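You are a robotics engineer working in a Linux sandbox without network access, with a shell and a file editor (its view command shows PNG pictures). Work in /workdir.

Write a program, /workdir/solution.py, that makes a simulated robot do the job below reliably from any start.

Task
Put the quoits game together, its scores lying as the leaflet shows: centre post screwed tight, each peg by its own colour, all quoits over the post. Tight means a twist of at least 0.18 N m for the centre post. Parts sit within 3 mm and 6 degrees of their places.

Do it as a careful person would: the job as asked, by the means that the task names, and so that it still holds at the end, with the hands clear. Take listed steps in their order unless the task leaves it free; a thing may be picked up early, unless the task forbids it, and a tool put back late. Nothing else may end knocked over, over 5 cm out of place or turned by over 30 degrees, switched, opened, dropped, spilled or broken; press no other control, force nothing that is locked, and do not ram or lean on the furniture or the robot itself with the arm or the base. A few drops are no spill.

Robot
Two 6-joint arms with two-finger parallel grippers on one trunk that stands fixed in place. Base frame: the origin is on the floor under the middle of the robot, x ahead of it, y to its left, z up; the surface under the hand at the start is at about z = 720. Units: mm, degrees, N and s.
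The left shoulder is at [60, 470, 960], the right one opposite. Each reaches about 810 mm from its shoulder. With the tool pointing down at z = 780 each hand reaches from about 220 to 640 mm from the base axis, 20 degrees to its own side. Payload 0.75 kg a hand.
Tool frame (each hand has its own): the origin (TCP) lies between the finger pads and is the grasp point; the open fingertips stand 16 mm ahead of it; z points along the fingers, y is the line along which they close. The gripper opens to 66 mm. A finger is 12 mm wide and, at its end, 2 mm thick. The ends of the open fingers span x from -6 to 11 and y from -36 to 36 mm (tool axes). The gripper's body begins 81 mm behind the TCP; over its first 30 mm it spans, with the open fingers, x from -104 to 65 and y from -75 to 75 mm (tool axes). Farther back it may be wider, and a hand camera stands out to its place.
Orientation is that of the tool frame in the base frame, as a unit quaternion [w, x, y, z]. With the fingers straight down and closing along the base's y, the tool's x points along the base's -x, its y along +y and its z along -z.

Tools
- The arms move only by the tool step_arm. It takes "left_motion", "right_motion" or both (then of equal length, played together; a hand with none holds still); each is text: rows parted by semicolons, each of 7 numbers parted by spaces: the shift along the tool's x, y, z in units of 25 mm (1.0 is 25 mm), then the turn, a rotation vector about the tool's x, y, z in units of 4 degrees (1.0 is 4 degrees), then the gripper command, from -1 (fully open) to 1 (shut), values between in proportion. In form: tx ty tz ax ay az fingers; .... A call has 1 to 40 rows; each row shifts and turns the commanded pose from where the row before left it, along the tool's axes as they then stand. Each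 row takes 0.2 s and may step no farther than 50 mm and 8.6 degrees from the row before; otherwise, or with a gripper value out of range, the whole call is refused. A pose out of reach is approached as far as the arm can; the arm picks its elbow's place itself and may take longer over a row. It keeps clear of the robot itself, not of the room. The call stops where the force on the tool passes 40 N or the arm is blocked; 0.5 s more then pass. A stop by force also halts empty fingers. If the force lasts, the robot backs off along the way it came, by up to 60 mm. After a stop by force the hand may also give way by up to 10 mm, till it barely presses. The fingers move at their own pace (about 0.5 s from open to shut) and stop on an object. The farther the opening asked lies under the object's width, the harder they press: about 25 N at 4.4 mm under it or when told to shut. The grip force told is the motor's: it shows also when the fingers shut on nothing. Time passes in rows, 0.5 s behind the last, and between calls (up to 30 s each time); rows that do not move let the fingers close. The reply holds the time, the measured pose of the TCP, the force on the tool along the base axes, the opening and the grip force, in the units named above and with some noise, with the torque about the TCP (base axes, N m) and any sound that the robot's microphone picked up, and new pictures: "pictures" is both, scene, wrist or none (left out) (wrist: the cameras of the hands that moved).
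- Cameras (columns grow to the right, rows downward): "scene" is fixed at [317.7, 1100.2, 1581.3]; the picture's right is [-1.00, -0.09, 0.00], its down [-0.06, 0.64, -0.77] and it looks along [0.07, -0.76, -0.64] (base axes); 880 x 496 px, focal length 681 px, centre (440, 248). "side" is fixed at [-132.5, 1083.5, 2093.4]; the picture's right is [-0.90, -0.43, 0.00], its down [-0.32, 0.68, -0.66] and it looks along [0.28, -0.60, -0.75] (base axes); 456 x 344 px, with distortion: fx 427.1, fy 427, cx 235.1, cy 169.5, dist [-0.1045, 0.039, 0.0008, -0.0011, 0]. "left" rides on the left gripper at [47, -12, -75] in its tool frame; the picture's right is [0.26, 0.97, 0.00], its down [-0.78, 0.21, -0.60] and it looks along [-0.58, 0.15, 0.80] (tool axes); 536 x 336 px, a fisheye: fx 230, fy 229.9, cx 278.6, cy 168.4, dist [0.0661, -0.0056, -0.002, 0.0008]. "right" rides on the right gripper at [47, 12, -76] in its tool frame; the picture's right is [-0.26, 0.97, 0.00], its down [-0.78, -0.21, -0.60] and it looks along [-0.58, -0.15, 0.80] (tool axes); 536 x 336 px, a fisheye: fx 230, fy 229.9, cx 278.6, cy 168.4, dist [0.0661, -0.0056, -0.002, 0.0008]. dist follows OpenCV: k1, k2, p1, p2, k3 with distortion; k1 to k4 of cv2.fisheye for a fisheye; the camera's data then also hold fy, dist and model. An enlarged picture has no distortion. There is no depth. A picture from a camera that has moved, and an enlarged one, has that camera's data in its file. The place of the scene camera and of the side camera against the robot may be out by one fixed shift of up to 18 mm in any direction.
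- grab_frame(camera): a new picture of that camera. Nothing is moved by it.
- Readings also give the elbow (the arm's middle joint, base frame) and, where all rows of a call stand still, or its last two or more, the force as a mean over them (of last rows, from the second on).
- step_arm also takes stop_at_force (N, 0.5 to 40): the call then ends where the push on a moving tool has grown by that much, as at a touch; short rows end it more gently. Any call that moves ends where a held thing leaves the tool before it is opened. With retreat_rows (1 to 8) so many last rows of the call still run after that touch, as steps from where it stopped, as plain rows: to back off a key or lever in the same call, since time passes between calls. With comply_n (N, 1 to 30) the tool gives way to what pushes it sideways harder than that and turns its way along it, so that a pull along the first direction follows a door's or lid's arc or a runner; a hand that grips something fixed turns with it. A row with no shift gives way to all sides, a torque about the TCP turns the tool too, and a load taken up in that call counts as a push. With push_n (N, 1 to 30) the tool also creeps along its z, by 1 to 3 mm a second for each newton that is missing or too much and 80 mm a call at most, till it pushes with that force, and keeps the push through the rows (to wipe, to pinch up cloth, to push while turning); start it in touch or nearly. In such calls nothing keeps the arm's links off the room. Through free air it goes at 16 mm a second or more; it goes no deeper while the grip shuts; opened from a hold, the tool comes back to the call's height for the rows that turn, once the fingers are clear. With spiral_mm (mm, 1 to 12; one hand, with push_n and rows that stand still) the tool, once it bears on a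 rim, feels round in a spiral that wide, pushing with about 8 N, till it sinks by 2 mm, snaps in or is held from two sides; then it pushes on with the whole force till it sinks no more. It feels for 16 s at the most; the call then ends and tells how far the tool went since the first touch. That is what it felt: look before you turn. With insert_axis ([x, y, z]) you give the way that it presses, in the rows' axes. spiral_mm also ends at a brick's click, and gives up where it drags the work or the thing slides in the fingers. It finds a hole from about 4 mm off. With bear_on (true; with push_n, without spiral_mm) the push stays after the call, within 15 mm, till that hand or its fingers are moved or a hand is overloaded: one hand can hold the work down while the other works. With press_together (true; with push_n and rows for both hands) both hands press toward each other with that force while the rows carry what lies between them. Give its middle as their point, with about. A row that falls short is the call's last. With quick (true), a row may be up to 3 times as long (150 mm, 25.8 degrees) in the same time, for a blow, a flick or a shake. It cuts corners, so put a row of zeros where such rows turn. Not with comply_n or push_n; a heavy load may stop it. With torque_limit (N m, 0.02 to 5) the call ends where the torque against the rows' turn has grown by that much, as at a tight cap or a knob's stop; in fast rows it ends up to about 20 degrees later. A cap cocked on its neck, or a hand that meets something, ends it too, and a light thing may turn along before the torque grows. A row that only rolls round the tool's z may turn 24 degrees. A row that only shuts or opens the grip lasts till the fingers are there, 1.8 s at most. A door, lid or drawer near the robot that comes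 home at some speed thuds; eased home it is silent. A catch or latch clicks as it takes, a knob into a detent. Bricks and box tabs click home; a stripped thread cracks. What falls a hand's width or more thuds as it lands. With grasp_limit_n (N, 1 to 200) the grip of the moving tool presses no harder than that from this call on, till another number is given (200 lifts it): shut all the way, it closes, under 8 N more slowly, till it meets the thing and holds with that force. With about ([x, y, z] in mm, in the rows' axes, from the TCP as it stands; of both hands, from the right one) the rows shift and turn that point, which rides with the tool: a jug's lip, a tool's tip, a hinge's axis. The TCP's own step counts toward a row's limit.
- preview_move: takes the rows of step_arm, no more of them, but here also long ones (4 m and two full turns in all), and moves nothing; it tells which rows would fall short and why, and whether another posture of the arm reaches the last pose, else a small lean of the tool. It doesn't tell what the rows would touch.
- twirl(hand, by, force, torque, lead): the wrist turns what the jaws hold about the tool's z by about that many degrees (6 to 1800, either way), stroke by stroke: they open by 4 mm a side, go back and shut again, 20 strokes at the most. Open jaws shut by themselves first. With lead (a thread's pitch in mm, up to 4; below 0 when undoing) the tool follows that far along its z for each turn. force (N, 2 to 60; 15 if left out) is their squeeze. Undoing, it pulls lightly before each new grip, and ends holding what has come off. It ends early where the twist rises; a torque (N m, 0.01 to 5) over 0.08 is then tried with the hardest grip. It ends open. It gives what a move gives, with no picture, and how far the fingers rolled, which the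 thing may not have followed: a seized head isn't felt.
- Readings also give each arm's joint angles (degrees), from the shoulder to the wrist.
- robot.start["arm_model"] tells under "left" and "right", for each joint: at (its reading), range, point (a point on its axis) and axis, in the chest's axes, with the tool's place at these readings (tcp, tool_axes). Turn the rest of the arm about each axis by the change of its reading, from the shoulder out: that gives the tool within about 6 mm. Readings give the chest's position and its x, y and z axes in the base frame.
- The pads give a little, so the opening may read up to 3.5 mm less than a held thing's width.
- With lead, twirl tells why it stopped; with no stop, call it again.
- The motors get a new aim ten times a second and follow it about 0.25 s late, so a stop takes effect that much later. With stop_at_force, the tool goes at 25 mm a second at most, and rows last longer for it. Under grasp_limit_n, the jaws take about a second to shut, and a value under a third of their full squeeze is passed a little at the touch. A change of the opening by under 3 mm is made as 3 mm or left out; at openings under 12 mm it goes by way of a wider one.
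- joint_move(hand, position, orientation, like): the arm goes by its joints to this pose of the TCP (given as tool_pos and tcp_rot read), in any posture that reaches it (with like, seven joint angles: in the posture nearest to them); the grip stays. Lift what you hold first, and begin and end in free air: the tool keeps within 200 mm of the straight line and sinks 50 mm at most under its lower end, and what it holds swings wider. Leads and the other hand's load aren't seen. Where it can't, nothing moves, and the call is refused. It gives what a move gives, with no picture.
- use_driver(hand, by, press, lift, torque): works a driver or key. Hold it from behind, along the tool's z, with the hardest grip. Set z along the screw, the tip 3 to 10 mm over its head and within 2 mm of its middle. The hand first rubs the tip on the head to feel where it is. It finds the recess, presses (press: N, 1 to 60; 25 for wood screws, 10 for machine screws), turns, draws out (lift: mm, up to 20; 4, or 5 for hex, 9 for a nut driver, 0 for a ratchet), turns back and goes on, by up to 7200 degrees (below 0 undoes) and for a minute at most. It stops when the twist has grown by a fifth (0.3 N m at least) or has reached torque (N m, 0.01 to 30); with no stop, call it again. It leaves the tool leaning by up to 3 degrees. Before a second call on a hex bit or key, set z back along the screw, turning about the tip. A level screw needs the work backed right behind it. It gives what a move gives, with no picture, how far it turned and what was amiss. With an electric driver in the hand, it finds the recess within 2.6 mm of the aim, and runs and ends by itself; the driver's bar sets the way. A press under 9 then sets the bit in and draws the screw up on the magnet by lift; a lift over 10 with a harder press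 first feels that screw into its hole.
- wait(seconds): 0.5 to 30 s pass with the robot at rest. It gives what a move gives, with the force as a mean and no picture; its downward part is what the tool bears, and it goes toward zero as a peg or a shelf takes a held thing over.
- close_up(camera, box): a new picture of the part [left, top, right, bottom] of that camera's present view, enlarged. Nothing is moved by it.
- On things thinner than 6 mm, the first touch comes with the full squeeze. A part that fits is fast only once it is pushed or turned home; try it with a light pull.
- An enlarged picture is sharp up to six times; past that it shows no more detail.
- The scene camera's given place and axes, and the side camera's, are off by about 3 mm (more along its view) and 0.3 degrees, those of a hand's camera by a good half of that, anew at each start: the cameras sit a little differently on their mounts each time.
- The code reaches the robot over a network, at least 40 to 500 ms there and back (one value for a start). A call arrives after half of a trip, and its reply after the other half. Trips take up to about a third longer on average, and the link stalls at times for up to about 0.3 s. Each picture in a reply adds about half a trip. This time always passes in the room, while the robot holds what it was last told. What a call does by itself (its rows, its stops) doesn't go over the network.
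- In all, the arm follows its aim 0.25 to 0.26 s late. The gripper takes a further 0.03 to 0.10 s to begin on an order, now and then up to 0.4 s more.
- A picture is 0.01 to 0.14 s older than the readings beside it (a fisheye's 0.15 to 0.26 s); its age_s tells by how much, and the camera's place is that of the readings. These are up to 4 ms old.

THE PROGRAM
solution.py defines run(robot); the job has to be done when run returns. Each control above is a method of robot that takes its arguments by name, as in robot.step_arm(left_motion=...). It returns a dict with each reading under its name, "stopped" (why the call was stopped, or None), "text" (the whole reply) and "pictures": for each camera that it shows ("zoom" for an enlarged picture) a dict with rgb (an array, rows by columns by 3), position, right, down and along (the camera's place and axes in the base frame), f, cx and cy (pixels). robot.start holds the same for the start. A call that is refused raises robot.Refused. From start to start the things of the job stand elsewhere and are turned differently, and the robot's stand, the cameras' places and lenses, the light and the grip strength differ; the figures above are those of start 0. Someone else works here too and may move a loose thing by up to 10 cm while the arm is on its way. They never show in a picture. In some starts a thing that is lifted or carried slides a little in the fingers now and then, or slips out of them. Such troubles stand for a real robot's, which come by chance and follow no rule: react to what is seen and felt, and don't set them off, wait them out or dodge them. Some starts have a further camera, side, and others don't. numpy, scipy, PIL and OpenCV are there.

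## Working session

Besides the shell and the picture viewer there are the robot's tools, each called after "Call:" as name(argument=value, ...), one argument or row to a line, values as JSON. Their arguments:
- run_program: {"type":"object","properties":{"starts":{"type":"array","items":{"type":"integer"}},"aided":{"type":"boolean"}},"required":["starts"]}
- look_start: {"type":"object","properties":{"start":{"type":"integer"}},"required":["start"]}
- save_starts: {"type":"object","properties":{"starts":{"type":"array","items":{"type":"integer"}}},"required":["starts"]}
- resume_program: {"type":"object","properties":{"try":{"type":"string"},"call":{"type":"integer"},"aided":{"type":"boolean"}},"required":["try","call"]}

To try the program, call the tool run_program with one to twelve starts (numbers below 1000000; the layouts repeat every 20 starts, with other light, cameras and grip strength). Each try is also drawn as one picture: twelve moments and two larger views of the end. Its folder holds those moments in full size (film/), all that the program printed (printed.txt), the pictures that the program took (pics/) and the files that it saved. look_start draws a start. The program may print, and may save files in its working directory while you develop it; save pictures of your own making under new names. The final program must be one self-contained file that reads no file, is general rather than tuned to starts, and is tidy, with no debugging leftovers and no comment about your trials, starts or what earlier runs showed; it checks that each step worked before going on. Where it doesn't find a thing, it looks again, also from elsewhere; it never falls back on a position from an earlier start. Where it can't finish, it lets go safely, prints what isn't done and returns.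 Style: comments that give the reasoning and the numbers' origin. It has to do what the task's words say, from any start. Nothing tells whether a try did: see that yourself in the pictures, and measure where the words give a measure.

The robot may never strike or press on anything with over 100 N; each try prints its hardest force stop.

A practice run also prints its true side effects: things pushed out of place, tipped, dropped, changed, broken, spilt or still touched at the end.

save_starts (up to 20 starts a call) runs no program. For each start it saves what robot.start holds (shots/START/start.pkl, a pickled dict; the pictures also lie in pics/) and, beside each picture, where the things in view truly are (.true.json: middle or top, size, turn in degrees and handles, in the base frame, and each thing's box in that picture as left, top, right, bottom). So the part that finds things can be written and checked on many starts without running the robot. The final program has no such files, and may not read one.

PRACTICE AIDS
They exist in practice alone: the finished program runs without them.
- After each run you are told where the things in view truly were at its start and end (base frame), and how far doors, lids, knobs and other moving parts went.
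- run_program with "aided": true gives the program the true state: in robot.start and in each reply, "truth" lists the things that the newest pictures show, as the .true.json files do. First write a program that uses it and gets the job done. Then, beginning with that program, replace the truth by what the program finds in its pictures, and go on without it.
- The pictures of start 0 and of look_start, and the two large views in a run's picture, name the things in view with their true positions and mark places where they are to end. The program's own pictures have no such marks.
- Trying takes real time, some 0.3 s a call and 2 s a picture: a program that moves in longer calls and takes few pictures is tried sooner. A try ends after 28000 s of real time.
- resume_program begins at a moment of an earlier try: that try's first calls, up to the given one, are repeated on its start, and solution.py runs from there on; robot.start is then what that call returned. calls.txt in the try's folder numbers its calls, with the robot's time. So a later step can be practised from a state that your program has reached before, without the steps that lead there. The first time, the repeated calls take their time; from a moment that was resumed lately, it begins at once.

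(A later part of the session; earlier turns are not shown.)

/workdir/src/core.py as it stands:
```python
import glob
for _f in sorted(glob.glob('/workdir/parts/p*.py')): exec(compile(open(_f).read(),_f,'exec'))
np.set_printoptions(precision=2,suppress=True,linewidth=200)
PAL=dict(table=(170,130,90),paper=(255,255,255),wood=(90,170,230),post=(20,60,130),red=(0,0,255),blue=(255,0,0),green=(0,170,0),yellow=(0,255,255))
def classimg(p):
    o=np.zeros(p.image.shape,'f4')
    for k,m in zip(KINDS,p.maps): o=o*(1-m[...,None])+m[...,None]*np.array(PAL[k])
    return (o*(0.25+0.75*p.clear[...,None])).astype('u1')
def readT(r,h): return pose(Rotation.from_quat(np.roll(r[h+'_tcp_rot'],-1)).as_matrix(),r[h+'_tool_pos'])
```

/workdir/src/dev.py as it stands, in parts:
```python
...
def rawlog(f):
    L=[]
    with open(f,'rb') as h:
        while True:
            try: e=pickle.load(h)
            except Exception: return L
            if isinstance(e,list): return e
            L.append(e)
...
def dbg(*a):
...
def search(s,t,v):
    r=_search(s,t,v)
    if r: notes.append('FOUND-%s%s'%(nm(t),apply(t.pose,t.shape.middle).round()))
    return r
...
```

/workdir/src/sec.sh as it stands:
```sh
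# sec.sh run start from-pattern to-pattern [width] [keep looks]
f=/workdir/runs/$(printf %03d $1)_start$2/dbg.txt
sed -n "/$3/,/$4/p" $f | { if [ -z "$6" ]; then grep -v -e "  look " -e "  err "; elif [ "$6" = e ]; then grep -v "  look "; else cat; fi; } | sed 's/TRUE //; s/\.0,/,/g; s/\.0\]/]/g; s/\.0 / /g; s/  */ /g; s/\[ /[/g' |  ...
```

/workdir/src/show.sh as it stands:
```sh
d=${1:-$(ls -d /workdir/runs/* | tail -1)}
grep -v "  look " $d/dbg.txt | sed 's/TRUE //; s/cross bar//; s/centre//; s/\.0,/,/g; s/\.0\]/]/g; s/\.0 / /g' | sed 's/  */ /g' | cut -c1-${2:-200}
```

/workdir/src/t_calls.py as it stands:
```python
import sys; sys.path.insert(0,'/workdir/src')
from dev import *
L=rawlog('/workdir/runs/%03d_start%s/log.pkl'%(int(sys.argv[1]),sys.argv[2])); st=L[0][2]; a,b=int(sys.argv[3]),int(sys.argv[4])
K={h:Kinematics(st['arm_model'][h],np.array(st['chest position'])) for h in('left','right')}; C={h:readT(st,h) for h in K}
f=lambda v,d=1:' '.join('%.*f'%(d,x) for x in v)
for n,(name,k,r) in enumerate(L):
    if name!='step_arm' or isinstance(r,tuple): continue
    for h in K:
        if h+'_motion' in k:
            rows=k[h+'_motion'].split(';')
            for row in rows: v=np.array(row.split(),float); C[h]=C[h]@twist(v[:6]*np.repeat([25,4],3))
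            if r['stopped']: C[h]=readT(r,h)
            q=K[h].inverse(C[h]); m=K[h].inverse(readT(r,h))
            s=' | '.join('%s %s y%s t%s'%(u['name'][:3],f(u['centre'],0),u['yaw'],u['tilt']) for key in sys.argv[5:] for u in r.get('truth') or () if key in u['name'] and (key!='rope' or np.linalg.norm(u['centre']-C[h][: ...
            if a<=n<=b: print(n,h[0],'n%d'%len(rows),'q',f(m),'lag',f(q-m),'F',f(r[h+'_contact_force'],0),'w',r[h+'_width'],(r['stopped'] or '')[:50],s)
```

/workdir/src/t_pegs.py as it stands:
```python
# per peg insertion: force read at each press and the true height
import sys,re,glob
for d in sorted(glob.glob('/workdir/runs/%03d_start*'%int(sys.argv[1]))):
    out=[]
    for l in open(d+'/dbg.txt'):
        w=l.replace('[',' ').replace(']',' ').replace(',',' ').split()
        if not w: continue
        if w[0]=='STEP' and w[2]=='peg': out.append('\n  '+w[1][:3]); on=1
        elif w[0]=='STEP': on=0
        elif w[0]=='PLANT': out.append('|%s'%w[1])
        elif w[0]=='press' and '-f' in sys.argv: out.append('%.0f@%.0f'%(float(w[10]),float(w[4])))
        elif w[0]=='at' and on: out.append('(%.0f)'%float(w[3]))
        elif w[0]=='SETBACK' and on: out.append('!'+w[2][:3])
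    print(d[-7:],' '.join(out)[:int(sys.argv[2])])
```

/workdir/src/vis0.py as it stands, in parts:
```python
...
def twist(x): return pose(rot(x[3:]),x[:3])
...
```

```bash
cd /workdir; grep -h SOUND runs/027*/dbg.txt | cut -d' ' -f3- | sort | uniq -c | cut -c1-150; cat > src/t_insp.py <<'EOF'
import sys,re,glob,numpy as np
E=[]
for d in sorted(glob.glob('/workdir/runs/%03d_start*'%int(sys.argv[1]))):
    est={}; out=[]
    for l in open(d+'/dbg.txt'):
        w=l.replace('[',' ').replace(']',' ').replace(',',' ').split()
        if w and w[0]=='INSPECT': est[w[1]]=(float(w[5]),np.hypot(float(w[6]),float(w[7])),w[9])
        if w and w[0]=='TRUE' and w[1] in est:
            i=w.index('yaw'); z=float(w[i-1])-(795 if w[1]=='centre' else 770); e=est.pop(w[1]); out.append('%s%.1f/%d,%d/%s%s'%(w[1][0],e[0],z,round(e[1]),w[i+3],'' if e[2]=='True' else '?')); E.append(e[0]-z)
    print(d[-2:],' '.join(out[:10]))
E=np.array(E); E=E[abs(E)<6]; print(E.mean(),E.std())
EOF
python3 src/t_insp.py 27
```

```text
      2 heard: thud
10 r0.6/1,2/2 b0.2/0,1/1 g0.7/0,2/0 y0.5/0,2/3 c-0.9/0,0/0 r1.0/1,2/2 b0.2/0,2/1 g-1.3/0,1/0 y0.3/0,3/3 c-1.0/0,1/0
11 r0.5/0,1/1 b1.0/1,0/1 g-1.0/0,1/1 y0.3/0,1/0 c-0.7/0,0/0 r0.4/0,1/1 b1.2/1,0/1 g-3.3/0,2/1 y0.6/0,1/0 c-0.8/0,0/0
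12 r-0.4/0,0/0 b1.4/1,2/2 g-0.5/0,2/2 y2.4/3,0/4 c-1.0/0,0/0 r0.4/0,1/0 b1.1/1,2/2 g0.3/0,1/2 y2.1/3,2/4 c-1.4/0,0/0
13 
14 r0.2/0,1/1 b0.3/0,0/1 g0.3/0,0/0 y0.1/0,1/1 c-0.7/0,0/0 r0.5/0,1/1 b0.3/0,0/1 g-0.6/0,2/0 y-0.7/0,2/1 c-1.5/0,1/0
15 r0.5/0,0/0 b-0.0/0,0/0 g2.5/4,0/2 y0.7/0,1/1 c-0.7/0,0/0
16 r0.5/0,0/0 b0.5/0,1/0 g-0.0/0,3/2 y-0.7/0,1/0 c-0.6/0,0/0 r1.4/0,1/0 b1.1/0,1/0 g1.4/0,3/2 y0.6/0,1/0 c-1.1/0,0/0
17 r0.4/0,0/1 b0.7/0,0/0 g2.2/2,3/3 y1.9/0,2/2 c-0.8/0,0/0 r0.6/0,1/1 b-1.1/0,1/0 g2.0/2,3/3 y0.9/0,1/2 c-1.1/0,1/0
18 r-0.3/0,0/0 b1.5/2,2/3 g0.3/0,1/0 y-0.6/0,0/0 c-0.7/0,0/0 r0.3/0,0/0 b1.9/2,3/3 g0.2/0,0/0 y-1.2/0,2/0 c-1.4/0,1/0
19 r0.8/1,1/2 b0.0/0,1/1 g0.8/1,1/3 y0.3/0,1/1 c-0.6/0,0/0 r0.3/1,1/2 b0.3/0,1/1 g-0.4/1,3/3 y0.0/0,1/1 c-0.7/0,1/0
t3 
t9 r-0.1/1,1/2 b0.7/0,0/1 g-1.6/0,0/0 y-0.1/0,0/2 c-0.4/0,0/0 r-0.1/1,1/2 b0.3/0,0/1 g-1.9/0,1/0 y-0.3/0,0/2 c-1.2/0,0/0
-0.22452631578947374 0.8074440093621649
```

```bash
cd /workdir; python3 src/t_pegs.py 27 200 | tr '\n' ' ' | sed 's/start/\n/g; s/  */ /g' | cut -c1-200; python3 src/t_calls.py 27 3 288 293 'red' 'lower' | cut -c1-170; python3 src/t_calls.py 27 3 310 316 'red' 'lower' | cut -c1-170; bash src/sec.sh 27 3 'PLANT 0' 'PLANT 12' 130 l | head -14
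```

```text
10 red |12 (14) |-12 !low red |12 !low red |12 (12) (1) blu !low blu |12 (9) (-0) gre |12 (13) (5) (-0) yel |12 (13) (2) 
11 red |12 (10) (2) blu |12 (12) (2) gre |12 (11) (4) (-0) yel |12 (14) |-12 !low yel |12 (18) |-12 (18) |0 (16) |12 (19) |-12 (14) (9) (1) 
12 red |12 (13) (7) (1) blu |12 (11) (1) gre |12 (18) |-12 (12) (1) yel |12 (12) (2) 
13 red |12 (12) (5) (1) blu |12 (18) |-12 (12) (8) (4) |0 !blu blu !low blu !low blu !low blu !low blu !low gre |12 !rac gre !rac gre |12 !rac gre !rac gre |12 !rac 
14 red |12 (10) (2) blu |12 (14) |-12 !low blu |12 (12) (7) (-0) gre |12 (11) (3) (-6) yel |12 (11) (1) 
15 red |12 (13) (3) (1) blu |12 (12) (7) (-0) gre |12 (10) (2) yel |12 (13) (2) gre !low gre !low gre !low gre !low gre !low gre !low gre !low gre !low gre !low 
16 red |12 (11) (3) (1) blu |12 (13) (5) (0) gre |12 (13) (9) (1) yel |12 (12) (4) (0) 
17 red |12 (10) (1) blu |12 (12) (6) (1) gre |12 (10) (2) yel |12 (12) (1) 
18 red |12 (14) |-12 !low red |12 (11) (6) (-1) blu |12 (9) (2) gre |12 (9) (-0) yel |12 (11) (4) (0) 
19 red |12 (11) (1) blu |12 (12) (8) (1) gre |12 (13) (6) (2) yel |12 (12) (-0) _
3 red |12 (19) |-12 (18) |0 (19) |12 (20) |-12 (19) !red red |12 (10) (1) blu |12 (14) (7) (4) |-12 !blu blu !low blu !low blu !low blu !low blu !low gre !rac gre !rac g _
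9 red |12 (11) (1) blu |12 (9) (0) gre |12 (11) (2) yel |12 (9) (-0) 
288 l n14 q 43.6 21.1 116.7 22.7 43.1 -23.8 lag -0.2 0.5 -0.0 -0.6 0.5 -0.2 F -0 -0 2 w 18.7  red 288 182 794 y-53 t12 | low 346 82 739 y-55 t0
290 l n14 q 43.8 21.3 116.5 22.4 43.1 -23.2 lag -0.2 0.4 0.2 -0.6 0.4 -0.5 F 0 -0 2 w 18.7  red 288 182 793 y-53 t12 | low 346 82 739 y-55 t0
291 l n14 q 43.6 21.1 116.6 22.4 43.3 -23.4 lag -0.1 0.5 0.3 -0.7 0.1 -0.4 F 0 0 2 w 18.7  red 289 182 794 y-52 t12 | low 346 82 739 y-55 t0
293 l n27 q 51.7 20.6 117.9 5.5 37.5 -4.0 lag -0.3 0.3 0.4 -0.8 0.2 0.0 F 0 -2 7 w 18.7  red 284 175 787 y-52 t4 | low 346 82 739 y-56 t0
310 l n8 q 52.3 15.5 120.8 2.0 36.3 0.5 lag 0.0 -0.9 -0.2 0.2 0.1 -0.5 F 1 0 -3 w 18.4  red 286 180 810 y-46 t2 | low 346 81 739 y-55 t0
311 l n9 q 52.3 9.5 120.6 4.0 40.6 -1.0 lag -0.4 -0.8 0.4 0.2 0.0 -1.5 F 3 -5 -4 w 18.4  red 282 178 847 y-46 t1 | low 346 81 739 y-55 t0
313 l n14 q 51.8 16.8 123.2 5.5 30.4 -3.8 lag -0.2 0.4 0.3 -0.2 0.3 -0.8 F 0 -1 1 w 18.4  red 283 178 795 y-48 t2 | low 346 81 739 y-55 t0
315 l n14 q 51.6 17.1 122.9 5.1 30.9 -2.9 lag -0.2 0.4 0.2 -0.2 0.4 -1.1 F 0 -1 2 w 18.4  red 284 180 794 y-47 t1 | low 346 81 739 y-55 t0
PLANT 0
 look 312l low:75/1.00 upp:31/0.48? red:51/1.00 gre:29/1.00 rac:120/1.00
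 look 314l low:54/1.00 red:52/0.94
 err [0.18 1.44 -0.71] [0.44 0.27 0.55]
 err [-0.17 -0.46 0.22] [0.04 0.04 -0.33]
 look 316l low:55/1.00 red:53/0.94
 err [-0.75 -0.38 0.48] [-0.08 0.12 -0.37]
 err [0.67 -1.34 1.05] [-0.45 -0.25 -0.03]
 err [0.06 -0.32 -0.11] [0.24 0. 0.05]
 look 319l low:54/1.00 red:52/0.98
 err [-0.28 -0.12 -0.47] [0.15 -0.07 0.08]
 press 4 [1.34 -3.04 17.81 -0.41 -0.23 -0.2 ] [-0.3, -0.5, 8.5]
 press 7 [1.36 -3.18 17.81 -0.41 -0.23 -0.2 ] [0.7, -0.7, 9.6]
 look 324l low:56/1.00 red:52/0.98
```

```bash
cd /workdir; python3 src/t_calls.py 27 3 318 324 'red' 'lower' | cut -c1-170; python3 src/t_calls.py 27 3 357 364 'red' 'lower' | cut -c1-170;  bash src/sec.sh 27 3 'STEP red' 'press' 130 l | head -24; ls runs/027_start3/ov | sed -n '/^29[0-9]/p;/^32[0-5]/p;/^3[56]/p' | tr '\n' ' '
```

```text
318 l n14 q 51.5 17.0 123.1 5.5 30.7 -3.8 lag -0.1 0.5 0.1 -0.5 0.5 -0.6 F -1 -1 2 w 18.4  red 283 180 794 y-47 t2 | low 346 81 739 y-55 t0
320 l n15 q 51.5 18.4 122.8 5.1 29.4 -3.6 lag -0.0 0.9 0.3 -0.0 -0.7 -0.7 F -4 4 14 w 18.4  red 286 178 787 y-46 t1 | low 346 81 739 y-55 t0
321 l n4 q 51.6 18.4 122.8 5.0 29.3 -3.4 lag -0.1 0.5 0.4 0.0 0.3 -0.8 F -0 -0 8 w 18.4  red 286 178 787 y-46 t1 | low 346 81 739 y-55 t0
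322 l n4 q 51.6 18.4 122.8 5.0 29.3 -3.4 lag -0.1 0.7 0.6 -0.0 0.4 -0.8 F 1 -1 10 w 18.4  red 286 178 787 y-46 t1 | low 346 81 739 y-55 t0
323 l n4 q 51.5 18.4 122.6 4.8 29.9 -3.5 lag -0.1 -0.2 0.1 -0.2 -0.2 -0.7 F -1 0 -1 w 18.4  red 286 179 787 y-46 t1 | low 346 81 739 y-55 t0
357 l n13 q 63.9 16.9 128.2 -37.1 30.3 136.3 lag 0.0 0.1 0.6 0.4 -0.4 -1.0 F 1 -0 3 w 18.4  red 279 185 794 y46 t12 | low 346 81 739 y-56 t0
358 l n13 q 63.8 16.9 128.2 -36.2 29.8 135.3 lag 0.1 0.1 0.6 -0.4 -0.1 -0.1 F -0 -0 2 w 18.4  red 277 184 794 y46 t12 | low 346 81 739 y-56 t0
360 l n24 q 62.9 23.3 118.6 -23.2 41.4 119.2 lag -0.3 0.4 -0.3 0.0 0.0 -1.0 F -4 4 4 w 18.4  red 278 181 782 y46 t2 | low 345 83 739 y-55 t0
361 l n4 q 62.7 23.4 118.5 -22.7 41.1 119.1 lag 0.2 0.5 0.1 0.2 -0.3 -0.9 F -2 4 6 w 18.4  red 279 181 781 y47 t2 | low 345 83 739 y-55 t0
362 l n4 q 62.6 23.5 118.5 -22.5 40.9 119.0 lag 0.3 0.7 0.2 0.4 -0.4 -0.8 F 0 2 7 w 18.4  red 278 181 780 y47 t2 | low 345 83 739 y-55 t0
363 l n4 q 62.6 23.6 118.4 -22.4 41.1 118.9 lag 0.0 -0.5 0.3 0.3 -0.2 -0.7 F 1 -1 -1 w 18.4  red 278 181 780 y47 t2 | low 345 83 739 y-55 t0
STEP red peg call 273 clock 573.6
TAKE red peg left 0 [0. -2.5 50. -127.28 -127.28 0. ] [18.68 41.39 82.55 0.19 56.25 -71.43]
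 look 276l low:63/0.93 upp:24/1.00 red:61/0.93 gre:68/0.96 yel:34/0.88 rac:65/1.00
 look 278l red:87/0.93 gre:59/1.00 yel:42/0.98 rac:44/1.00
 err [-0.79 1.15 -0.36] [0.27 0.38 0.41]
 err [0.53 0.08 -0.04] [0.09 -0.17 -0.11]
 look 280l red:88/0.90 gre:62/1.00 yel:45/1.00 rac:45/1.00
 err [0.45 0.64 -0.1 ] [0.13 -0.14 -0.01]
 look 282l red:93/0.94 gre:38/1.00 yel:49/0.96 rac:33/1.00
 err [0.94 -0.49 0.34] [-0.15 -0.49 0.12]
closed 18.7 28.1 None
 look 285l red:47/0.98 yel:54/0.98 rac:30/1.00
in hand [-0.35 -0.08 -0.1 -1. 0.12 -0. ] 18.7
PLANT 12
 look 287l low:56/1.00 red:49/0.94 rac:74/1.00
 look 289l low:71/0.99 red:47/0.98 cen:28/1.00
 err [-0.11 1. -0.53] [0.23 -0.19 -0.08]
 err [0.02 0.91 0.2 ] [-0.07 -0.12 -0.22]
 err [-0.4 0.2 -0.91] [0.03 -0.18 -0.23]
 look 292l low:71/0.99 red:49/0.98 cen:28/1.00
 err [-0.72 0.38 -1.16] [0.15 -0.17 -0.23]
 press 4 [-1.55 -4.49 17.51 -0.88 -0.09 -0.37] [1, -1.5, 6.1]
STEP red peg call 350 clock 733.5
PLANT 12
292l.jpg 297l.jpg 324l.jpg 353l.jpg 355l.jpg 359l.jpg 364l.jpg 369l.jpg 
```

```bash
cd /workdir; python3 - <<'EOF'
import cv2,numpy as np
ims=[cv2.resize(cv2.imread('runs/027_start3/ov/%s.jpg'%n)[40:420,230:640],None,fx=1.5,fy=1.5,interpolation=cv2.INTER_CUBIC) for n in ('319l','324l','359l')]
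cv2.imwrite('v/a.png',np.hstack(ims))
EOF
```

```text
(no output)
```

View /workdir/v/a.png

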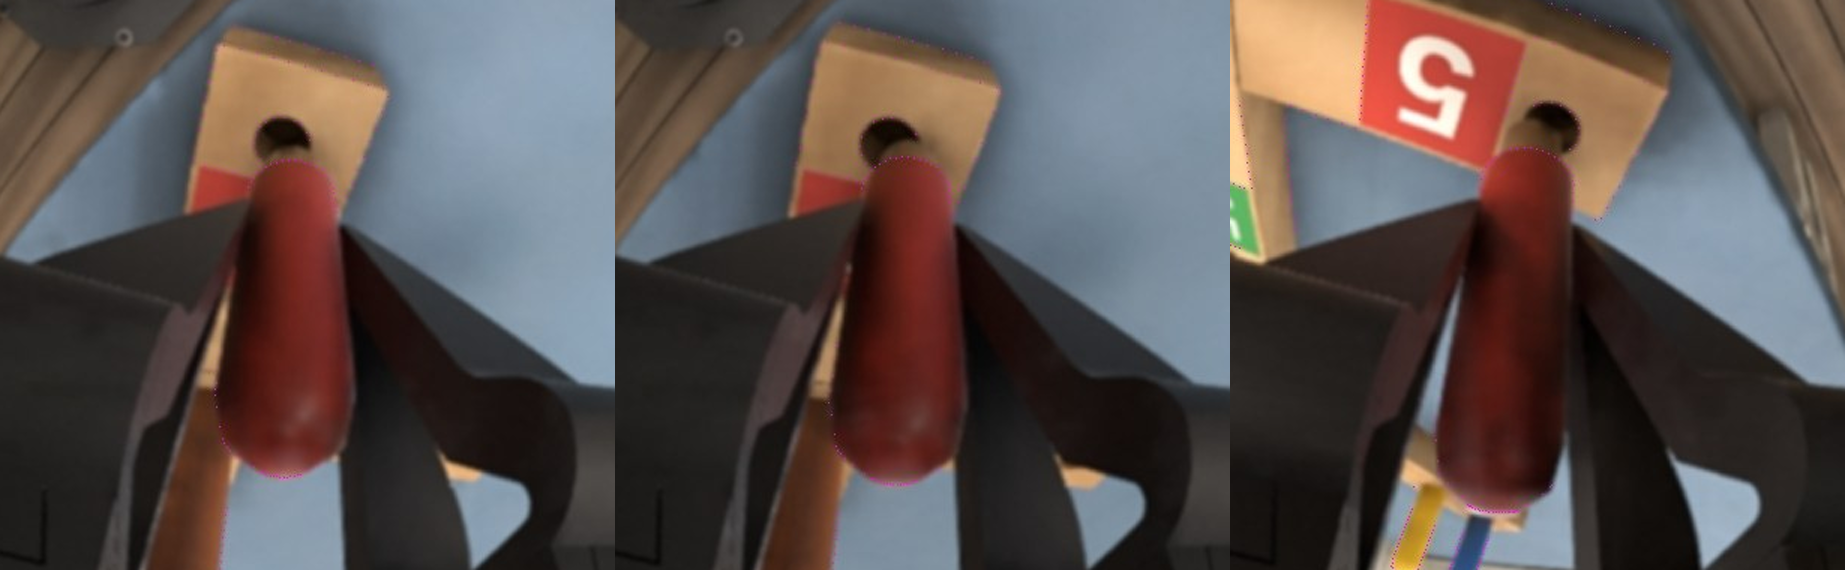

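```bash
cd /workdir; cat > src/t_stops.py <<'EOF'
import sys,glob; sys.path.insert(0,'/workdir/src')
from dev import *
for d in sorted(glob.glob('/workdir/runs/%03d_start*'%int(sys.argv[1]))):
    for n,(name,k,r) in enumerate(rawlog(d+'/log.pkl')):
        if isinstance(r,tuple): print(d[-7:],n,'REFUSED',r[1][:90])
        elif r.get('stopped') or 'thud' in r.get('text',''): print(d[-7:],n,(r.get('stopped') or '')[8:75],'THUD'*('thud' in r.get('text','')))
EOF
python3 src/t_stops.py 27; grep -h -B3 -A8 'force on the tool\|passed its' runs/027_start17/dbg.txt | cut -c1-150
```

```text
start12 52 in row 7 (right hand): the held thing left the tool; the commanded  
start14 31 in row 28 (left hand): the held thing left the tool; the commanded  THUD
start15 466  THUD
start16 491 in row 1 (right hand): the force on the tool passed its limit at 40 
start17 353 in row 1 (right hand): the force on the tool passed its limit at 40 
start17 354 in row 1 (right hand): the force on the tool passed its limit at 40 
start19 32 in row 8 (left hand): the held thing left the tool; the commanded p 
start19 78 in row 5 (left hand): the held thing left the tool; the commanded p 
  err [ 0.22 -0.69 -0.75] [ 0.07 -0.15  0.23]
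  look 352r q1:65/0.85
  err [-0.41 -1.42 -1.76] [-0.04 -0.19  0.02]
closed 40.3 0.0 stopped in row 1 (right hand): the force on the tool passed its limit at 40 N (the readings are from after the stop); the commanded po
SETBACK the right arm stopped: stopped in row 1 (right hand): the force on the tool passed its limit at 40 N (the readings are from after the stop); t
STEP quoit 1 call 354 clock 687.0
RING
  look 357r upp:84/0.99 gre:63/1.00 cen:31/1.00 q1:69/0.93
  look 359r upp:100/0.99 gre:77/1.00 yel:38/0.97 q1:54/0.44
  err [-3.79 -0.13  1.47] [-0.61  0.36  0.2 ]
  err [ 0.63  0.02 -0.23] [-0.28  0.1  -0.07]
  look 361r upp:104/1.00 gre:77/1.00 yel:44/0.98 cen:27/0.74 q1:53/0.43
  err [0.7  0.48 0.02] [-0.35  0.06 -0.06]
```

```bash
cd /workdir; python3 src/t_calls.py 27 17 351 355 rope | cut -c1-90,130-190; python3 src/t_calls.py 27 16 488 492 rope | cut -c1-90,130-190; grep -h -A30 'TAKE quoit' runs/027*/dbg.txt | grep closed | cut -d' ' -f2 | tr '\n' ' '; echo; bash src/sec.sh 27 12 'TAKE upper' 'STEP centre' 130 | head -14; python3 src/t_calls.py 27 12 46 53 upper | cut -c1-190; python3 src/t_calls.py 27 14 27 32 lower | cut -c1-190;  python3 src/t_calls.py 27 19 28 33 lower | cut -c1-190; python3 src/t_calls.py 27 19 73 79 upper | cut -c1-190
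```

```text
351 r n7 q 26.0 31.9 117.8 33.2 42.9 -138.2 lag -0.2 0.4 0.1 -0.7 -0.9 0.2 F -3 -3 10 w 32
353 r n4 q 25.7 31.7 117.6 33.3 43.3 -138.2 lag 0.0 0.0 0.0 0.0 0.0 0.0 F 2 1 3 w 40.3 ston the to rop 330 -257 727 y20 t0
354 r n7 q 25.8 31.4 117.7 32.8 43.1 -137.4 lag 0.0 0.0 0.0 0.0 0.0 0.0 F 2 -1 2 w 40.9 ston the to rop 331 -258 727 y20 t0
355 r n4 q 25.8 31.5 117.7 32.9 43.1 -137.4 lag -0.0 -0.0 0.0 -0.0 -0.0 -0.0 F 1 0 3 w 41.
489 r n7 q 42.9 37.3 105.0 35.9 42.5 -115.7 lag -0.4 0.7 -0.1 -0.3 -0.8 -0.3 F -4 -5 7 w 3
491 r n4 q 42.9 37.2 104.9 36.1 42.4 -116.4 lag 0.0 0.0 0.0 0.0 0.0 0.0 F -0 1 0 w 39.6 ston the to rop 310 -131 727 y7 t0
492 r n7 q 42.9 31.3 105.4 31.9 47.2 -111.1 lag -0.2 -0.9 0.3 0.4 0.3 -0.4 F 5 3 -4 w 40.7
38.0 37.8 37.4 37.8 37.8 41.7 37.8 37.0 41.6 40.0 40.4 41.1 39.6 37.8 37.4 40.3 40.6 36.1 37.9 38.8 37.9 37.1 38.1 37.8 39.1 41.9 39.1 39.6 39.8 39.9 
TAKE upper bar right 2.79 [-43.22 0. 22.27 -0. 168. -0. ] [38.63 42.02 91.68 -11.22 36.88 42.28]
closed 43.5 21 None
SETBACK the right arm stopped: stopped in row 7 (right hand): the held thing left the tool; the commanded pose is now the measured
STEP upper bar call 52 clock 103.7
LOST upper bar 0.0
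SEEK upper bar 0
site False [348.53 81.92 718.78] -45.23
TAKE upper bar right 2.79 [-43.22 0. 22.27 -0. 168. -0. ] [38.45 41.54 92.43 -11.03 36.58 41.86]
closed 43.5 20.9 None
in hand [0.14 0. -0.04 0.04 -0.76 0.21] 43.5
JOIN
 at [4.29 0.42 25.6 0.4 -0.87 -0.1 ] [-1.3, -3.1, 4.7] 43.5
JOIN
 at [-1.77 -1.97 18.94 -0.33 0.05 -0.11] [2.1, 2.5, -1] 43.5
46 r n14 q 38.2 38.0 91.7 -9.6 40.7 42.4 lag 0.0 -0.0 0.7 -0.2 -0.6 0.3 F -2 -3 2 w 62.1  upp 507 -174 732 y5 t0
47 r n14 q 38.2 37.7 92.0 -9.5 40.0 42.4 lag 0.1 0.1 0.5 -0.4 -0.1 0.3 F -0 -0 3 w 62.1  upp 507 -174 732 y5 t0
49 r n7 q 38.2 41.6 91.8 -10.1 36.6 43.2 lag 0.2 0.3 0.3 -0.7 -0.5 0.7 F -2 -2 2 w 62.1  upp 507 -174 732 y5 t0
51 r n4 q 38.2 41.6 91.8 -10.1 36.6 43.2 lag 0.2 0.3 0.3 -0.7 -0.5 0.7 F -2 -2 3 w 43.5  upp 507 -175 732 y5 t0
52 r n7 q 38.2 36.0 92.0 -8.5 41.8 41.4 lag 0.0 0.0 0.0 0.0 0.0 0.0 F 0 0 0 w 0.0 stopped in row 7 (right hand): the held thing left upp 505 -177 732 y5 t0
53 r n4 q 38.2 36.0 92.0 -8.5 41.8 41.4 lag 0.0 0.0 0.0 0.0 0.0 0.0 F 0 -0 1 w 0.0  upp 505 -177 732 y5 t0
28 l n4 q 53.3 41.4 92.0 -0.3 46.4 100.1 lag 0.2 0.2 0.7 0.4 -0.2 -0.4 F -1 0 5 w 43.7  low 310 72 739 y-132 t0
29 l n7 q 53.3 36.6 91.9 -0.3 52.3 100.1 lag 0.1 -1.6 0.4 0.4 -0.3 -0.2 F 4 -3 -7 w 43.7  low 308 74 778 y-132 t1
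31 l n28 q 54.8 40.2 75.0 -0.7 63.3 8.6 lag 0.0 0.0 0.0 0.0 0.0 0.0 F 1 -1 -0 w 0.0 stopped in row 28 (left hand): the held thing left low 332 77 739 y135 t0
32 l n4 q 54.8 40.2 75.0 -0.7 63.3 8.6 lag 0.0 0.0 0.0 0.0 0.0 0.0 F 0 -1 0 w 0.0  low 332 77 739 y135 t0
29 l n4 q 57.0 48.3 76.7 1.4 53.4 -39.6 lag 0.1 0.3 0.1 0.2 -0.4 -0.2 F -5 7 2 w 43.5  low 334 7 739 y80 t0
30 l n7 q 57.0 44.2 76.7 1.4 58.4 -39.6 lag 0.1 -1.7 0.1 0.4 -0.1 -0.2 F 3 -5 -6 w 43.5  low 332 10 775 y80 t1
32 l n14 q 56.3 38.2 83.7 1.8 56.7 -10.6 lag 0.0 0.0 0.0 0.0 0.0 0.0 F -1 2 0 w 0.0 stopped in row 8 (left hand): the held thing left  low 338 20 739 y94 t0
33 l n4 q 56.3 38.2 83.7 1.8 56.7 -10.6 lag -0.0 0.0 -0.0 0.0 0.0 -0.0 F -0 1 0 w 0.0  low 338 20 739 y94 t0
73 l n7 q 45.7 67.3 45.4 8.5 30.1 -8.2 lag -0.3 0.4 -0.6 0.5 -0.1 -0.8 F -8 8 3 w 61.4  upp 566 -75 732 y128 t0
75 l n4 q 45.7 67.5 45.1 8.8 30.1 -8.6 lag -0.2 0.2 -0.3 0.2 -0.1 -0.4 F -4 5 3 w 43.8  upp 566 -76 732 y127 t0
76 l n7 q 45.7 63.5 46.9 7.9 33.5 -7.8 lag -0.1 -2.1 0.4 -0.1 -0.2 0.0 F 10 -11 -6 w 43.8  upp 563 -72 761 y127 t0
78 l n29 q 45.7 55.3 46.5 6.6 41.8 -6.4 lag 0.0 0.0 0.0 0.0 0.0 0.0 F 3 -4 1 w 0.0 stopped in row 5 (left hand): the held thing left  upp 564 -69 732 y127 t0
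79 l n4 q 45.7 55.3 46.6 6.6 41.7 -6.4 lag -0.0 0.0 -0.1 -0.0 0.1 0.0 F 6 -7 0 w 0.0  upp 564 -69 732 y127 t0
```

```bash
cd /workdir; for d in runs/026* runs/027*; do echo -n "${d##*start}:$(grep -m1 closed $d/dbg.txt | cut -d' ' -f3) "; done; echo; for s in 16 19 18; do bash src/sec.sh 27 $s 'TAKE upper' 'STEP centre' 110 | grep -v -e closed -e site -e SEEK; done;  bash src/sec.sh 27 16 'JOIN' ' at ' 110 l | head -14
```

```text
1:33.2 2:32.9 3:28.0 4:32.7 5:0.1 6:33.0 7:33.1 8:33.5 10:32.3 11:32.8 12:20.9 13:33.1 14:32.5 15:24.3 16:30.5 17:32.6 18:31.1 19:22.9 3:28.0 9:32.5 
TAKE upper bar left 0 [-2.5 -0. 21. -180. 0. 0. ] [36.56 56.38 60.9 -0.02 62.61 73.73]
in hand [-0.27 -0.03 -0.4 -0.17 -0.32 0.06] 43.8
SET DOWN upper bar [540. 180. 718.65] [31.38 59.01 55.45 -0. 65.55 -88.62]
TAKE lower bar left 1.44 [-38.5 0. 21. 180. -0. 0. ] [59.92 45.19 84.19 -0.14 50.74 -18.93]
in hand [-0.77 -0.12 -0.55 -0.37 -0.43 -0.37] 43.7
SET DOWN lower bar [350. 80. 718.66] [57.78 46.12 82.14 0. 51.75 -77.22]
TAKE upper bar left 2.79 [39.89 0. 21.02 179.01 0. 18.82] [31.25 59.61 55.17 -13.24 66.07 -83.22]
in hand [0.1 -0.06 0.22 -0.32 -0.02 -0.05] 43.7
JOIN
 at [1.74 2.34 18.96 0.62 -0.53 -0.63] [-1, -1, 3.6] 43.7
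 at [0.89 1.28 11.09 0.66 4.51 -0.37] [-8.9, 12.3, 19.9] 43.7
JOIN
 at [2.08 -0.01 25.01 0.18 4.95 -0.74] [-2.3, 4.9, 6.2] 43.7
JOIN
 at [2.02 5.88 22.12 0.93 -0.46 -0.6 ] [-3.7, 5.2, 1.3] 43.7
SETBACK the bars don't go together
STEP upper bar call 121 clock 250.4
SET DOWN upper bar [300. 390. 717.97] [26.55 24.42 138.43 -38.89 33.55 -27.37]
TAKE upper bar left 2.15 [-46.5 0. 21. 180. -0. -0. ] [27.86 20.57 138.4 0.04 21.01 -62.15]
in hand [0.28 0.05 -0.21 0.31 -0.06 -0.33] 43.5
JOIN
 at [-0.93 -0.39 18.11 -0.21 0.15 -0.11] [-1.6, 1.1, 0.2] 43.5
 at [-1.13 0.65 -1.09 -0.17 -0.23 -0.13] [-4.5, 8.4, 2.4] 43.5
seated upper bar [-0.15 0.34 -0.32 -0.02 -0.38 -0.31] 0
STEP centre post call 166 clock 344.1
TAKE upper bar left 7.91 [46.68 -0. 22.53 -171.19 -0. 55.62] [45.8 67.86 44.75 7.49 31.85 -11.59]
in hand [0.49 -0.02 -0.67 0.3 -0.94 -0.37] 43.8
JOIN
SETBACK the left arm stopped: stopped in row 5 (left hand): the held thing left the tool; the commanded pose i
STEP upper bar call 78 clock 173.9
LOST upper bar 0.0
TAKE upper bar left 7.91 [46.68 -0. 22.53 -171.19 -0. 55.62] [45.43 66.47 47.63 8.76 30.48 -13.62]
in hand [0.7 0. -0.06 0.2 -0.68 -0.29] 43.5
JOIN
SETBACK the upper bar has shifted in the fingers
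STEP upper bar call 103 clock 240.6
JOIN
SETBACK the lower bar is not where it was
STEP upper bar call 106 clock 249.8
JOIN
 at [0.56 -1.86 17.12 0.08 0.02 -0.22] [-3.2, 9, 2] 43.5
 at [2.36 0.29 0.46 0.07 -0.29 -0.16] [-3.1, 9.5, 5.3] 43.5
seated upper bar [-0.03 0.21 -0.19 0.17 0.04 0.07] 0
STEP centre post call 126 clock 302.3
TAKE upper bar right 6.56 [-60.97 0. 22.79 -0. 156. -0. ] [28.08 67.68 40.54 24.15 62.16 -71.81]
in hand [-0.23 -0.03 -0.41 0.13 -0.5 0.24] 43.7
JOIN
 at [0.6 -1.22 25.64 0.26 -0.56 0.35] [-0.7, -2.6, 3.7] 43.7
JOIN
 at [-1.82 -0.58 18.15 -0.25 0.45 0.28] [-1.6, -2.9, 1.4] 43.7
 at [1.23 0.95 0.96 0.02 -0.11 0.33] [-4.2, -8.6, 5.4] 43.7
seated upper bar [0.21 0.11 0.32 0.1 0.17 0.05] 0
STEP centre post call 87 clock 183.9
JOIN
 look 080l low:31/0.78? upp:104/0.97 gre:66/0.98 cen:92/0.86 rac:103/0.97
 look 082l low:27/0.89 upp:94/0.97 cen:55/0.73
 err [-2.87 2.34 -2.7 ] [0.45 -0.09 -0.05]
 err [-0.52 -1.19 1.03] [-0.16 0.21 0.07]
 err [2.72 -2.28 2.94] [-0.78 -0.4 0.11]
 err [1.69 -1.05 1.35] [-0.19 -0.12 -0.11]
 err [0.57 -2.22 1.73] [-0.34 -0.44 -0.09]
 err [1.36 -1.85 2.05] [-0.58 -0.23 0.21]
 err [-0.6 0.08 -0.34] [-0.04 -0.07 0.02]
 look 089l upp:92/0.99 cen:57/0.79
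 err [0. 0.39 -0.62] [0.05 -0.25 -0.11]
 look 091l upp:84/0.99 cen:38/1.00
 at [1.74 2.34 18.96 0.62 -0.53 -0.63] [-1, -1, 3.6] 43.7
```

```bash
cd /workdir; cat > src/t_join.py <<'EOF'
import sys,glob,re; sys.path.insert(0,'/workdir/src')
from core import *
for run in sys.argv[1:]:
  for d in sorted(glob.glob('/workdir/runs/%03d_start*'%int(run))):
    out=[]; on=0; ne=0
    for l in open(d+'/dbg.txt'):
        w=l.replace('[',' ').replace(']',' ').replace(',',' ').split()
        if not w: continue
        if w[:2]==['STEP','centre']: break
        if w[:2]==['TAKE','upper']: g=inv(twist(np.array(w[5:11],float))); tag='%s x%.0f lean%.0f:'%(w[3][0],g[0,3],np.degrees(np.arcsin(g[0,2])))
        if w[0]=='JOIN': out.append(tag); tag=''; on=1; ne=0
        if w[0]=='err': ne+=1
        if w[0]=='look': m=re.search(r'low:(\d+)',l); prev,cur=locals().get('cur'),m and m.group(1)
        if w[0]=='at' and on: out.append('(low %s, e%d; %.1f %.1f h%.0f)'%(prev,ne,*map(float,w[1:4]))); on=0
        elif w[0]=='at': out.append('h%.0f'%float(w[3]))
    print(d[-11:],*out[:12])
EOF
python3 src/t_join.py 26 27 | cut -c1-220
```

```text
/026_start1 l x52 lean24: (low 187, e8; 1.8 2.3 h26)  (low 178, e5; 0.1 -0.9 h19) h-1
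/026_start2 l x58 lean12: (low 146, e8; -0.8 -0.5 h20) h-0
/026_start3 r x-38 lean-12: (low 82, e4; -0.7 0.1 h17) h0
/026_start4 r x-53 lean-12: (low 24, e6; 1.9 0.8 h25)  (low 26, e9; 3.8 1.4 h27)  (low 24, e2; 3.1 1.1 h27)  (low 24, e9; 2.7 1.4 h27)  (low 24, e3; 2.4 1.4 h27)  (low None, e7; 2.1 1.2 h26)
/026_start5 l x-58 lean0: (low None, e2; 0.3 0.1 h18) h12  (low None, e3; 0.7 -0.4 h19) h2
/026_start6 r x-53 lean-12: (low None, e5; -0.2 -0.1 h19) h1
/026_start7 l x-53 lean-12: (low 37, e3; -0.2 0.1 h17) h1
/026_start8 r x43 lean12: (low 144, e5; -0.2 0.5 h16) h10  (low 144, e6; -0.9 0.6 h16) h-1
027_start10 r x-32 lean-24: (low 91, e8; 2.2 -0.8 h17) h0
027_start11 l x46 lean-0: (low 123, e5; -0.1 0.1 h18) h-1
027_start12 r x-38 lean-12: (low 107, e11; 4.3 0.4 h26)  (low 85, e10; -1.8 -2.0 h19) h1
027_start13 r x-38 lean-12: (low 68, e9; -1.8 -1.5 h18) h1
027_start14 r x-38 lean-12: (low 84, e10; 1.4 1.0 h20) h1
027_start15 r x-42 lean0: (low 42, e4; 0.3 -0.5 h20) h1
027_start16 l x-43 lean12: (low None, e8; 1.7 2.3 h19) h11  (low None, e9; 2.1 -0.0 h25)  (low None, e6; 2.0 5.9 h22) l x46 lean0: (low 125, e11; -0.9 -0.4 h18) h-1
027_start17 l x62 lean-0: (low 89, e4; -0.4 0.1 h20) h-1
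027_start18 r x-46 lean-24: (low 65, e9; 0.6 -1.2 h26)  (low 66, e8; -1.8 -0.6 h18) h1
027_start19 l x-25 lean-36: l x-25 lean-36:   (low 166, e5; 0.6 -1.9 h17) h0
/027_start3 r x-38 lean-12: (low 77, e9; 0.0 -1.0 h22) h1
/027_start9 l x37 lean24: (low 200, e7; 0.8 0.5 h18) h-0
```

```bash
cd /workdir; cat > src/t_sett.py <<'EOF'
# scatter of the landings of settle, from the readings: error by attempt number
import sys,glob,numpy as np,collections
for run in sys.argv[1:]:
    E=collections.defaultdict(list)
    for d in sorted(glob.glob('/workdir/runs/%03d_start*'%int(run))):
        seq=[]; prev=''; pp=''
        for l in open(d+'/dbg.txt'):
            w=l.replace('[',' ').replace(']',' ').split()
            if not w: continue
            if w[0]=='err':
                if not(int(run)>26 and prev=='look' and pp=='err'): seq.append(np.hypot(float(w[1]),float(w[2])))
            elif w[0]!='look':
                for i,e in enumerate(seq[int(run)<=26:]): E[i].append(e)
                seq=[]
            pp,prev=prev,w[0]
    print(run,*['%d: n%d med %.1f p90 %.1f <.7 %.2f |'%(i,len(v),np.median(v),np.percentile(v,90),np.mean(np.array(v)<.7)) for i,v in E.items() if i<7])
EOF
python3 src/t_sett.py 26 27; python3 src/t_calls.py 27 16 81 92 | cut -c1-100
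```

```text
26 0: n243 med 1.6 p90 3.7 <.7 0.09 | 1: n209 med 1.0 p90 2.1 <.7 0.30 | 2: n134 med 1.2 p90 2.2 <.7 0.20 | 3: n46 med 1.2 p90 2.0 <.7 0.24 | 4: n24 med 1.1 p90 2.0 <.7 0.33 | 5: n12 med 1.4 p90 1.8 <.7 0.08 | 6: n8 med 1.3 p90 1.8 <.7 0.12 |
27 0: n398 med 2.4 p90 5.4 <.7 0.07 | 1: n316 med 1.2 p90 2.6 <.7 0.22 | 2: n187 med 1.1 p90 2.3 <.7 0.28 | 3: n100 med 1.1 p90 1.9 <.7 0.27 | 4: n55 med 1.1 p90 1.9 <.7 0.13 | 5: n35 med 1.2 p90 2.0 <.7 0.29 | 6: n24 med 1.0 p90 2.2 <.7 0.29 |
81 l n14 q 51.7 41.5 83.8 3.3 68.0 7.3 lag 0.2 -0.2 1.2 0.4 -0.7 -0.1 F 1 -0 2 w 43.7  
83 l n13 q 51.9 41.5 84.7 2.7 67.4 7.8 lag 0.3 -0.2 1.0 0.7 -0.4 -0.2 F 0 -0 1 w 43.7  
84 l n14 q 52.1 41.8 84.5 2.9 68.2 7.9 lag 0.1 -0.5 1.0 0.7 -1.0 -0.3 F -2 3 0 w 43.7  
85 l n14 q 52.0 41.5 84.8 3.1 67.6 7.9 lag 0.1 -0.3 0.7 0.6 -0.6 -0.4 F -3 2 1 w 43.7  
86 l n14 q 51.8 41.7 84.5 3.2 68.0 7.5 lag 0.3 -0.5 0.9 0.5 -1.0 -0.1 F -3 3 0 w 43.7  
87 l n14 q 52.0 41.7 84.5 2.8 68.0 7.7 lag 0.1 -0.6 0.9 0.8 -1.1 -0.2 F -3 4 0 w 43.7  
88 l n14 q 51.9 41.5 84.2 3.0 67.9 7.6 lag 0.3 -0.5 1.2 0.6 -1.0 -0.1 F -1 1 1 w 43.7  
90 l n8 q 51.9 43.1 84.3 3.3 66.1 7.6 lag 0.3 -0.2 1.3 0.2 -1.1 0.0 F -1 -1 4 w 43.7  
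92 l n10 q 52.1 44.5 84.3 2.7 64.5 8.5 lag 0.1 0.8 0.6 0.5 -2.1 0.2 F -9 12 20 w 43.7  
```

```bash
cd /workdir; cat > src/t_wind.py <<'EOF'
import sys,glob,re
for d in sorted(glob.glob('/workdir/runs/%03d_start*'%int(sys.argv[1]))):
    out=[]
    for l in open(d+'/dbg.txt'):
        w=l.split()
        if w and w[0] in('wind','stroke'): t,m=w[1],re.search(r'(-?[\d.]+) \[',l).group(1); st='S'*('stopped' in l)
        if w and w[0]=='T':
            y=dict((a[:3],float(b)) for a,b in re.findall(r'(\w+) [\w ]+ y(-?[\d.]+)',l[9:]))
            if 'cen' in y and 'low' in y: out.append((float(t),m+st,y['cen']-y['low'],y['low']))
    r0,l0=out[-1][2],out[-12][3]
    print(d[-2:],'%.0f'%out[-1][0],' '.join('%s/%.0f/%.0f'%(m[1:],(r-r0+180)%360-180,l-l0) for t,m,r,l in out[-12:]))
EOF
python3 src/t_wind.py 27
```

```text
10 1459 .11/28/0 .14/24/0 .13/19/0 .11/17/-1 .12/11/0 .1/8/-1 .23/5/-1 .32/2/-1 .48/0/-1 .37/0/-1 .34/0/-1 .19/0/-1
11 1467 .19/20/0 .19/16/0 .16/11/0 .2/7/0 .25/4/0 .4/1/-1 .29/1/-1 .23/1/-1 .2/1/-1 .33/1/-1 .42/0/-1 .34/0/-1
12 1471 .14/21/0 .16/18/0 .15/14/0 .13/10/0 .21/6/0 .22/2/0 .33/1/0 .2/1/0 .26/1/0 .17/0/0 .19/0/0 .25/0/0
13 1462 .11/28/0 .13/24/0 .12/20/0 .12/16/0 .16/12/0 .14/8/0 .26/4/0 .33/2/-1 .34/2/-2 .37/1/-4 .36/1/-6 .36/0/-8
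14 1475 .12/17/0 .12/13/0 .13/9/0 .11/5/0 .18/5/0 .33/3/0 .36/1/0 .44/0/0 .37/0/0 .24/0/0 .13/0/0 .25/0/0
15 1459 .16/32/0 .19/27/1 .17/25/0 .15/20/0 .13/15/1 .16/11/1 .26/8/1 .3/4/1 .4/2/0 .39/1/0 .35/0/0 .31/0/0
16 1454 .12/25/0 .1/21/0 .09/17/0 .08/13/0 .06/9/0 .16/6/-1 .22/3/-1 .43/2/-1 .46/0/-1 .38/0/-1 .32/0/-1 .31/0/-1
17 1455 .12/35/0 .14/31/0 .1/27/0 .13/22/0 .17/19/0 .12/14/0 .16/11/0 .27/7/0 .37/3/0 .39/0/0 .41/0/0 .32/0/0
18 1459 .21/28/0 .14/24/0 .19/20/0 .22/17/0 .21/13/0 .22/8/0 .3/5/0 .39/2/0 .32/2/0 .34/2/0 .38/1/0 .47/0/-1
19 1471 .12/17/0 .11/12/1 .13/8/1 .11/4/1 .26/2/1 .29/1/1 .28/0/1 .22/0/1 .17/0/1 .17/0/1 .27/0/1 .3/0/1
t3 1458 .12/35/0 .13/31/0 .1/21/-8 .13/17/-8 .16/14/-8 .11/10/-8 .15/6/-8 .2/4/-8 .28/4/-9 .31/2/-9 .29/1/-9 .35/0/-9
t9 1463 .14/26/0 .17/22/0 .17/18/0 .14/14/0 .15/10/0 .19/6/0 .21/5/0 .29/4/0 .35/2/0 .34/1/0 .36/0/0 .26/0/0
```

```bash
cd /workdir; for s in 13 12 19 15; do grep -e '^stroke' -e ' wind' runs/027_start$s/dbg.txt | sed 's/.*None \(.*\) \[.*, \(.*\)\].*/\1@\2/' | tr '\n' ' '; echo; done; python3 src/t_calls.py 27 19 215 235 | cut -c1-100 | tail -11
```

```text
0.06@9.4 0.08@9.3 0.1@8.9 0.17@12.4 0.11@9.2 0.14@12.1 0.1@12.3 0.12@11.7 0.09@11.2 0.06@7.4 0.11@3.5 0.13@4.2 0.12@4.8 0.12@4.0 0.16@4.4 0.14@5.5 0.26@7.7 0.33@3.5 0.34@3.6 0.37@3.3 0.36@3.9 0.36@3.6 
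0.1@7.5 0.12@11.4 0.06@10.3 0.12@13.5 0.1@12.9 0.14@13.6 0.13@13.3 0.17@15.0 0.14@14.4 0.19@12.1 0.14@13.7 0.14@14.1 0.14@13.4 0.16@11.9 0.15@14.7 0.13@11.4 0.21@12.3 0.22@12.9 0.33@11.7 0.2@11.3 0.26@10.1 0.17@9.2 0.19@9.2 0.25@7.9 
0.04@12.0 0.06@10.8 0.08@9.1 0.1@9.0 0.09@11.5 0.12@11.0 0.1@12.3 0.09@11.0 0.1@11.7 0.1@11.2 0.13@11.8 0.09@12.6 0.12@13.5 0.11@14.1 0.13@13.8 0.11@13.5 0.26@12.3 0.29@11.9 0.28@11.0 0.22@10.1 0.17@9.0 0.17@10.5 0.27@8.2 0.3@9.0 
0.09@8.7 0.15@10.0 0.13@8.9 0.15@8.9 0.1@10.9 0.12@12.5 0.11@9.7 0.15@12.9 0.18@12.1 0.16@11.8 0.19@12.9 0.17@11.2 0.15@13.5 0.13@11.5 0.16@12.0 0.26@10.4 0.3@9.8 0.4@10.5 0.39@10.5 0.35@9.7 0.31@9.2 
223 l n4 q 54.4 37.7 79.9 1.4 59.9 -149.4 lag -0.1 1.9 0.7 0.4 0.4 -0.6 F 2 -3 14 w 24.6  
224 l n4 q 54.5 37.6 80.0 1.3 59.9 -149.4 lag -0.1 0.3 -0.4 0.6 0.3 -0.6 F 1 -0 -1 w 24.6  
225 l n4 q 54.4 37.5 80.1 1.3 59.5 -149.4 lag -0.1 0.4 -0.5 0.5 0.7 -0.6 F 2 -2 1 w 59.5  
226 l n17 q 54.4 37.6 80.3 1.4 59.6 150.3 lag -0.1 0.3 -0.7 0.5 0.6 -0.3 F 2 -2 -0 w 59.5  
228 l n4 q 54.4 37.6 80.4 1.4 59.8 150.5 lag 0.0 0.3 -0.7 0.5 0.5 -0.5 F 0 -2 0 w 24.6  
229 l n4 q 54.4 37.5 80.7 1.4 59.2 150.5 lag -0.1 2.0 0.4 0.5 0.9 -0.5 F 3 -5 14 w 24.6  
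230 l n39 q 54.5 37.7 80.5 1.4 59.2 -148.7 lag -0.2 1.8 0.5 0.4 1.0 -1.3 F 3 -4 9 w 24.6  
232 l n4 q 54.5 37.6 80.7 1.4 58.9 -148.8 lag -0.1 2.0 0.5 0.4 0.7 -1.2 F 3 -4 14 w 24.6  
233 l n4 q 54.5 37.6 80.8 1.3 58.8 -149.0 lag -0.1 0.3 -0.4 0.6 0.5 -1.0 F 3 -4 4 w 24.6  
234 l n4 q 54.6 37.6 80.9 1.4 58.7 -148.9 lag -0.1 0.3 -0.5 0.5 0.7 -1.1 F 2 -3 -0 w 59.8  
235 l n17 q 54.5 37.5 81.3 1.5 58.6 150.5 lag -0.1 0.4 -0.9 0.4 0.7 -0.5 F 1 -1 -0 w 59.8  
```

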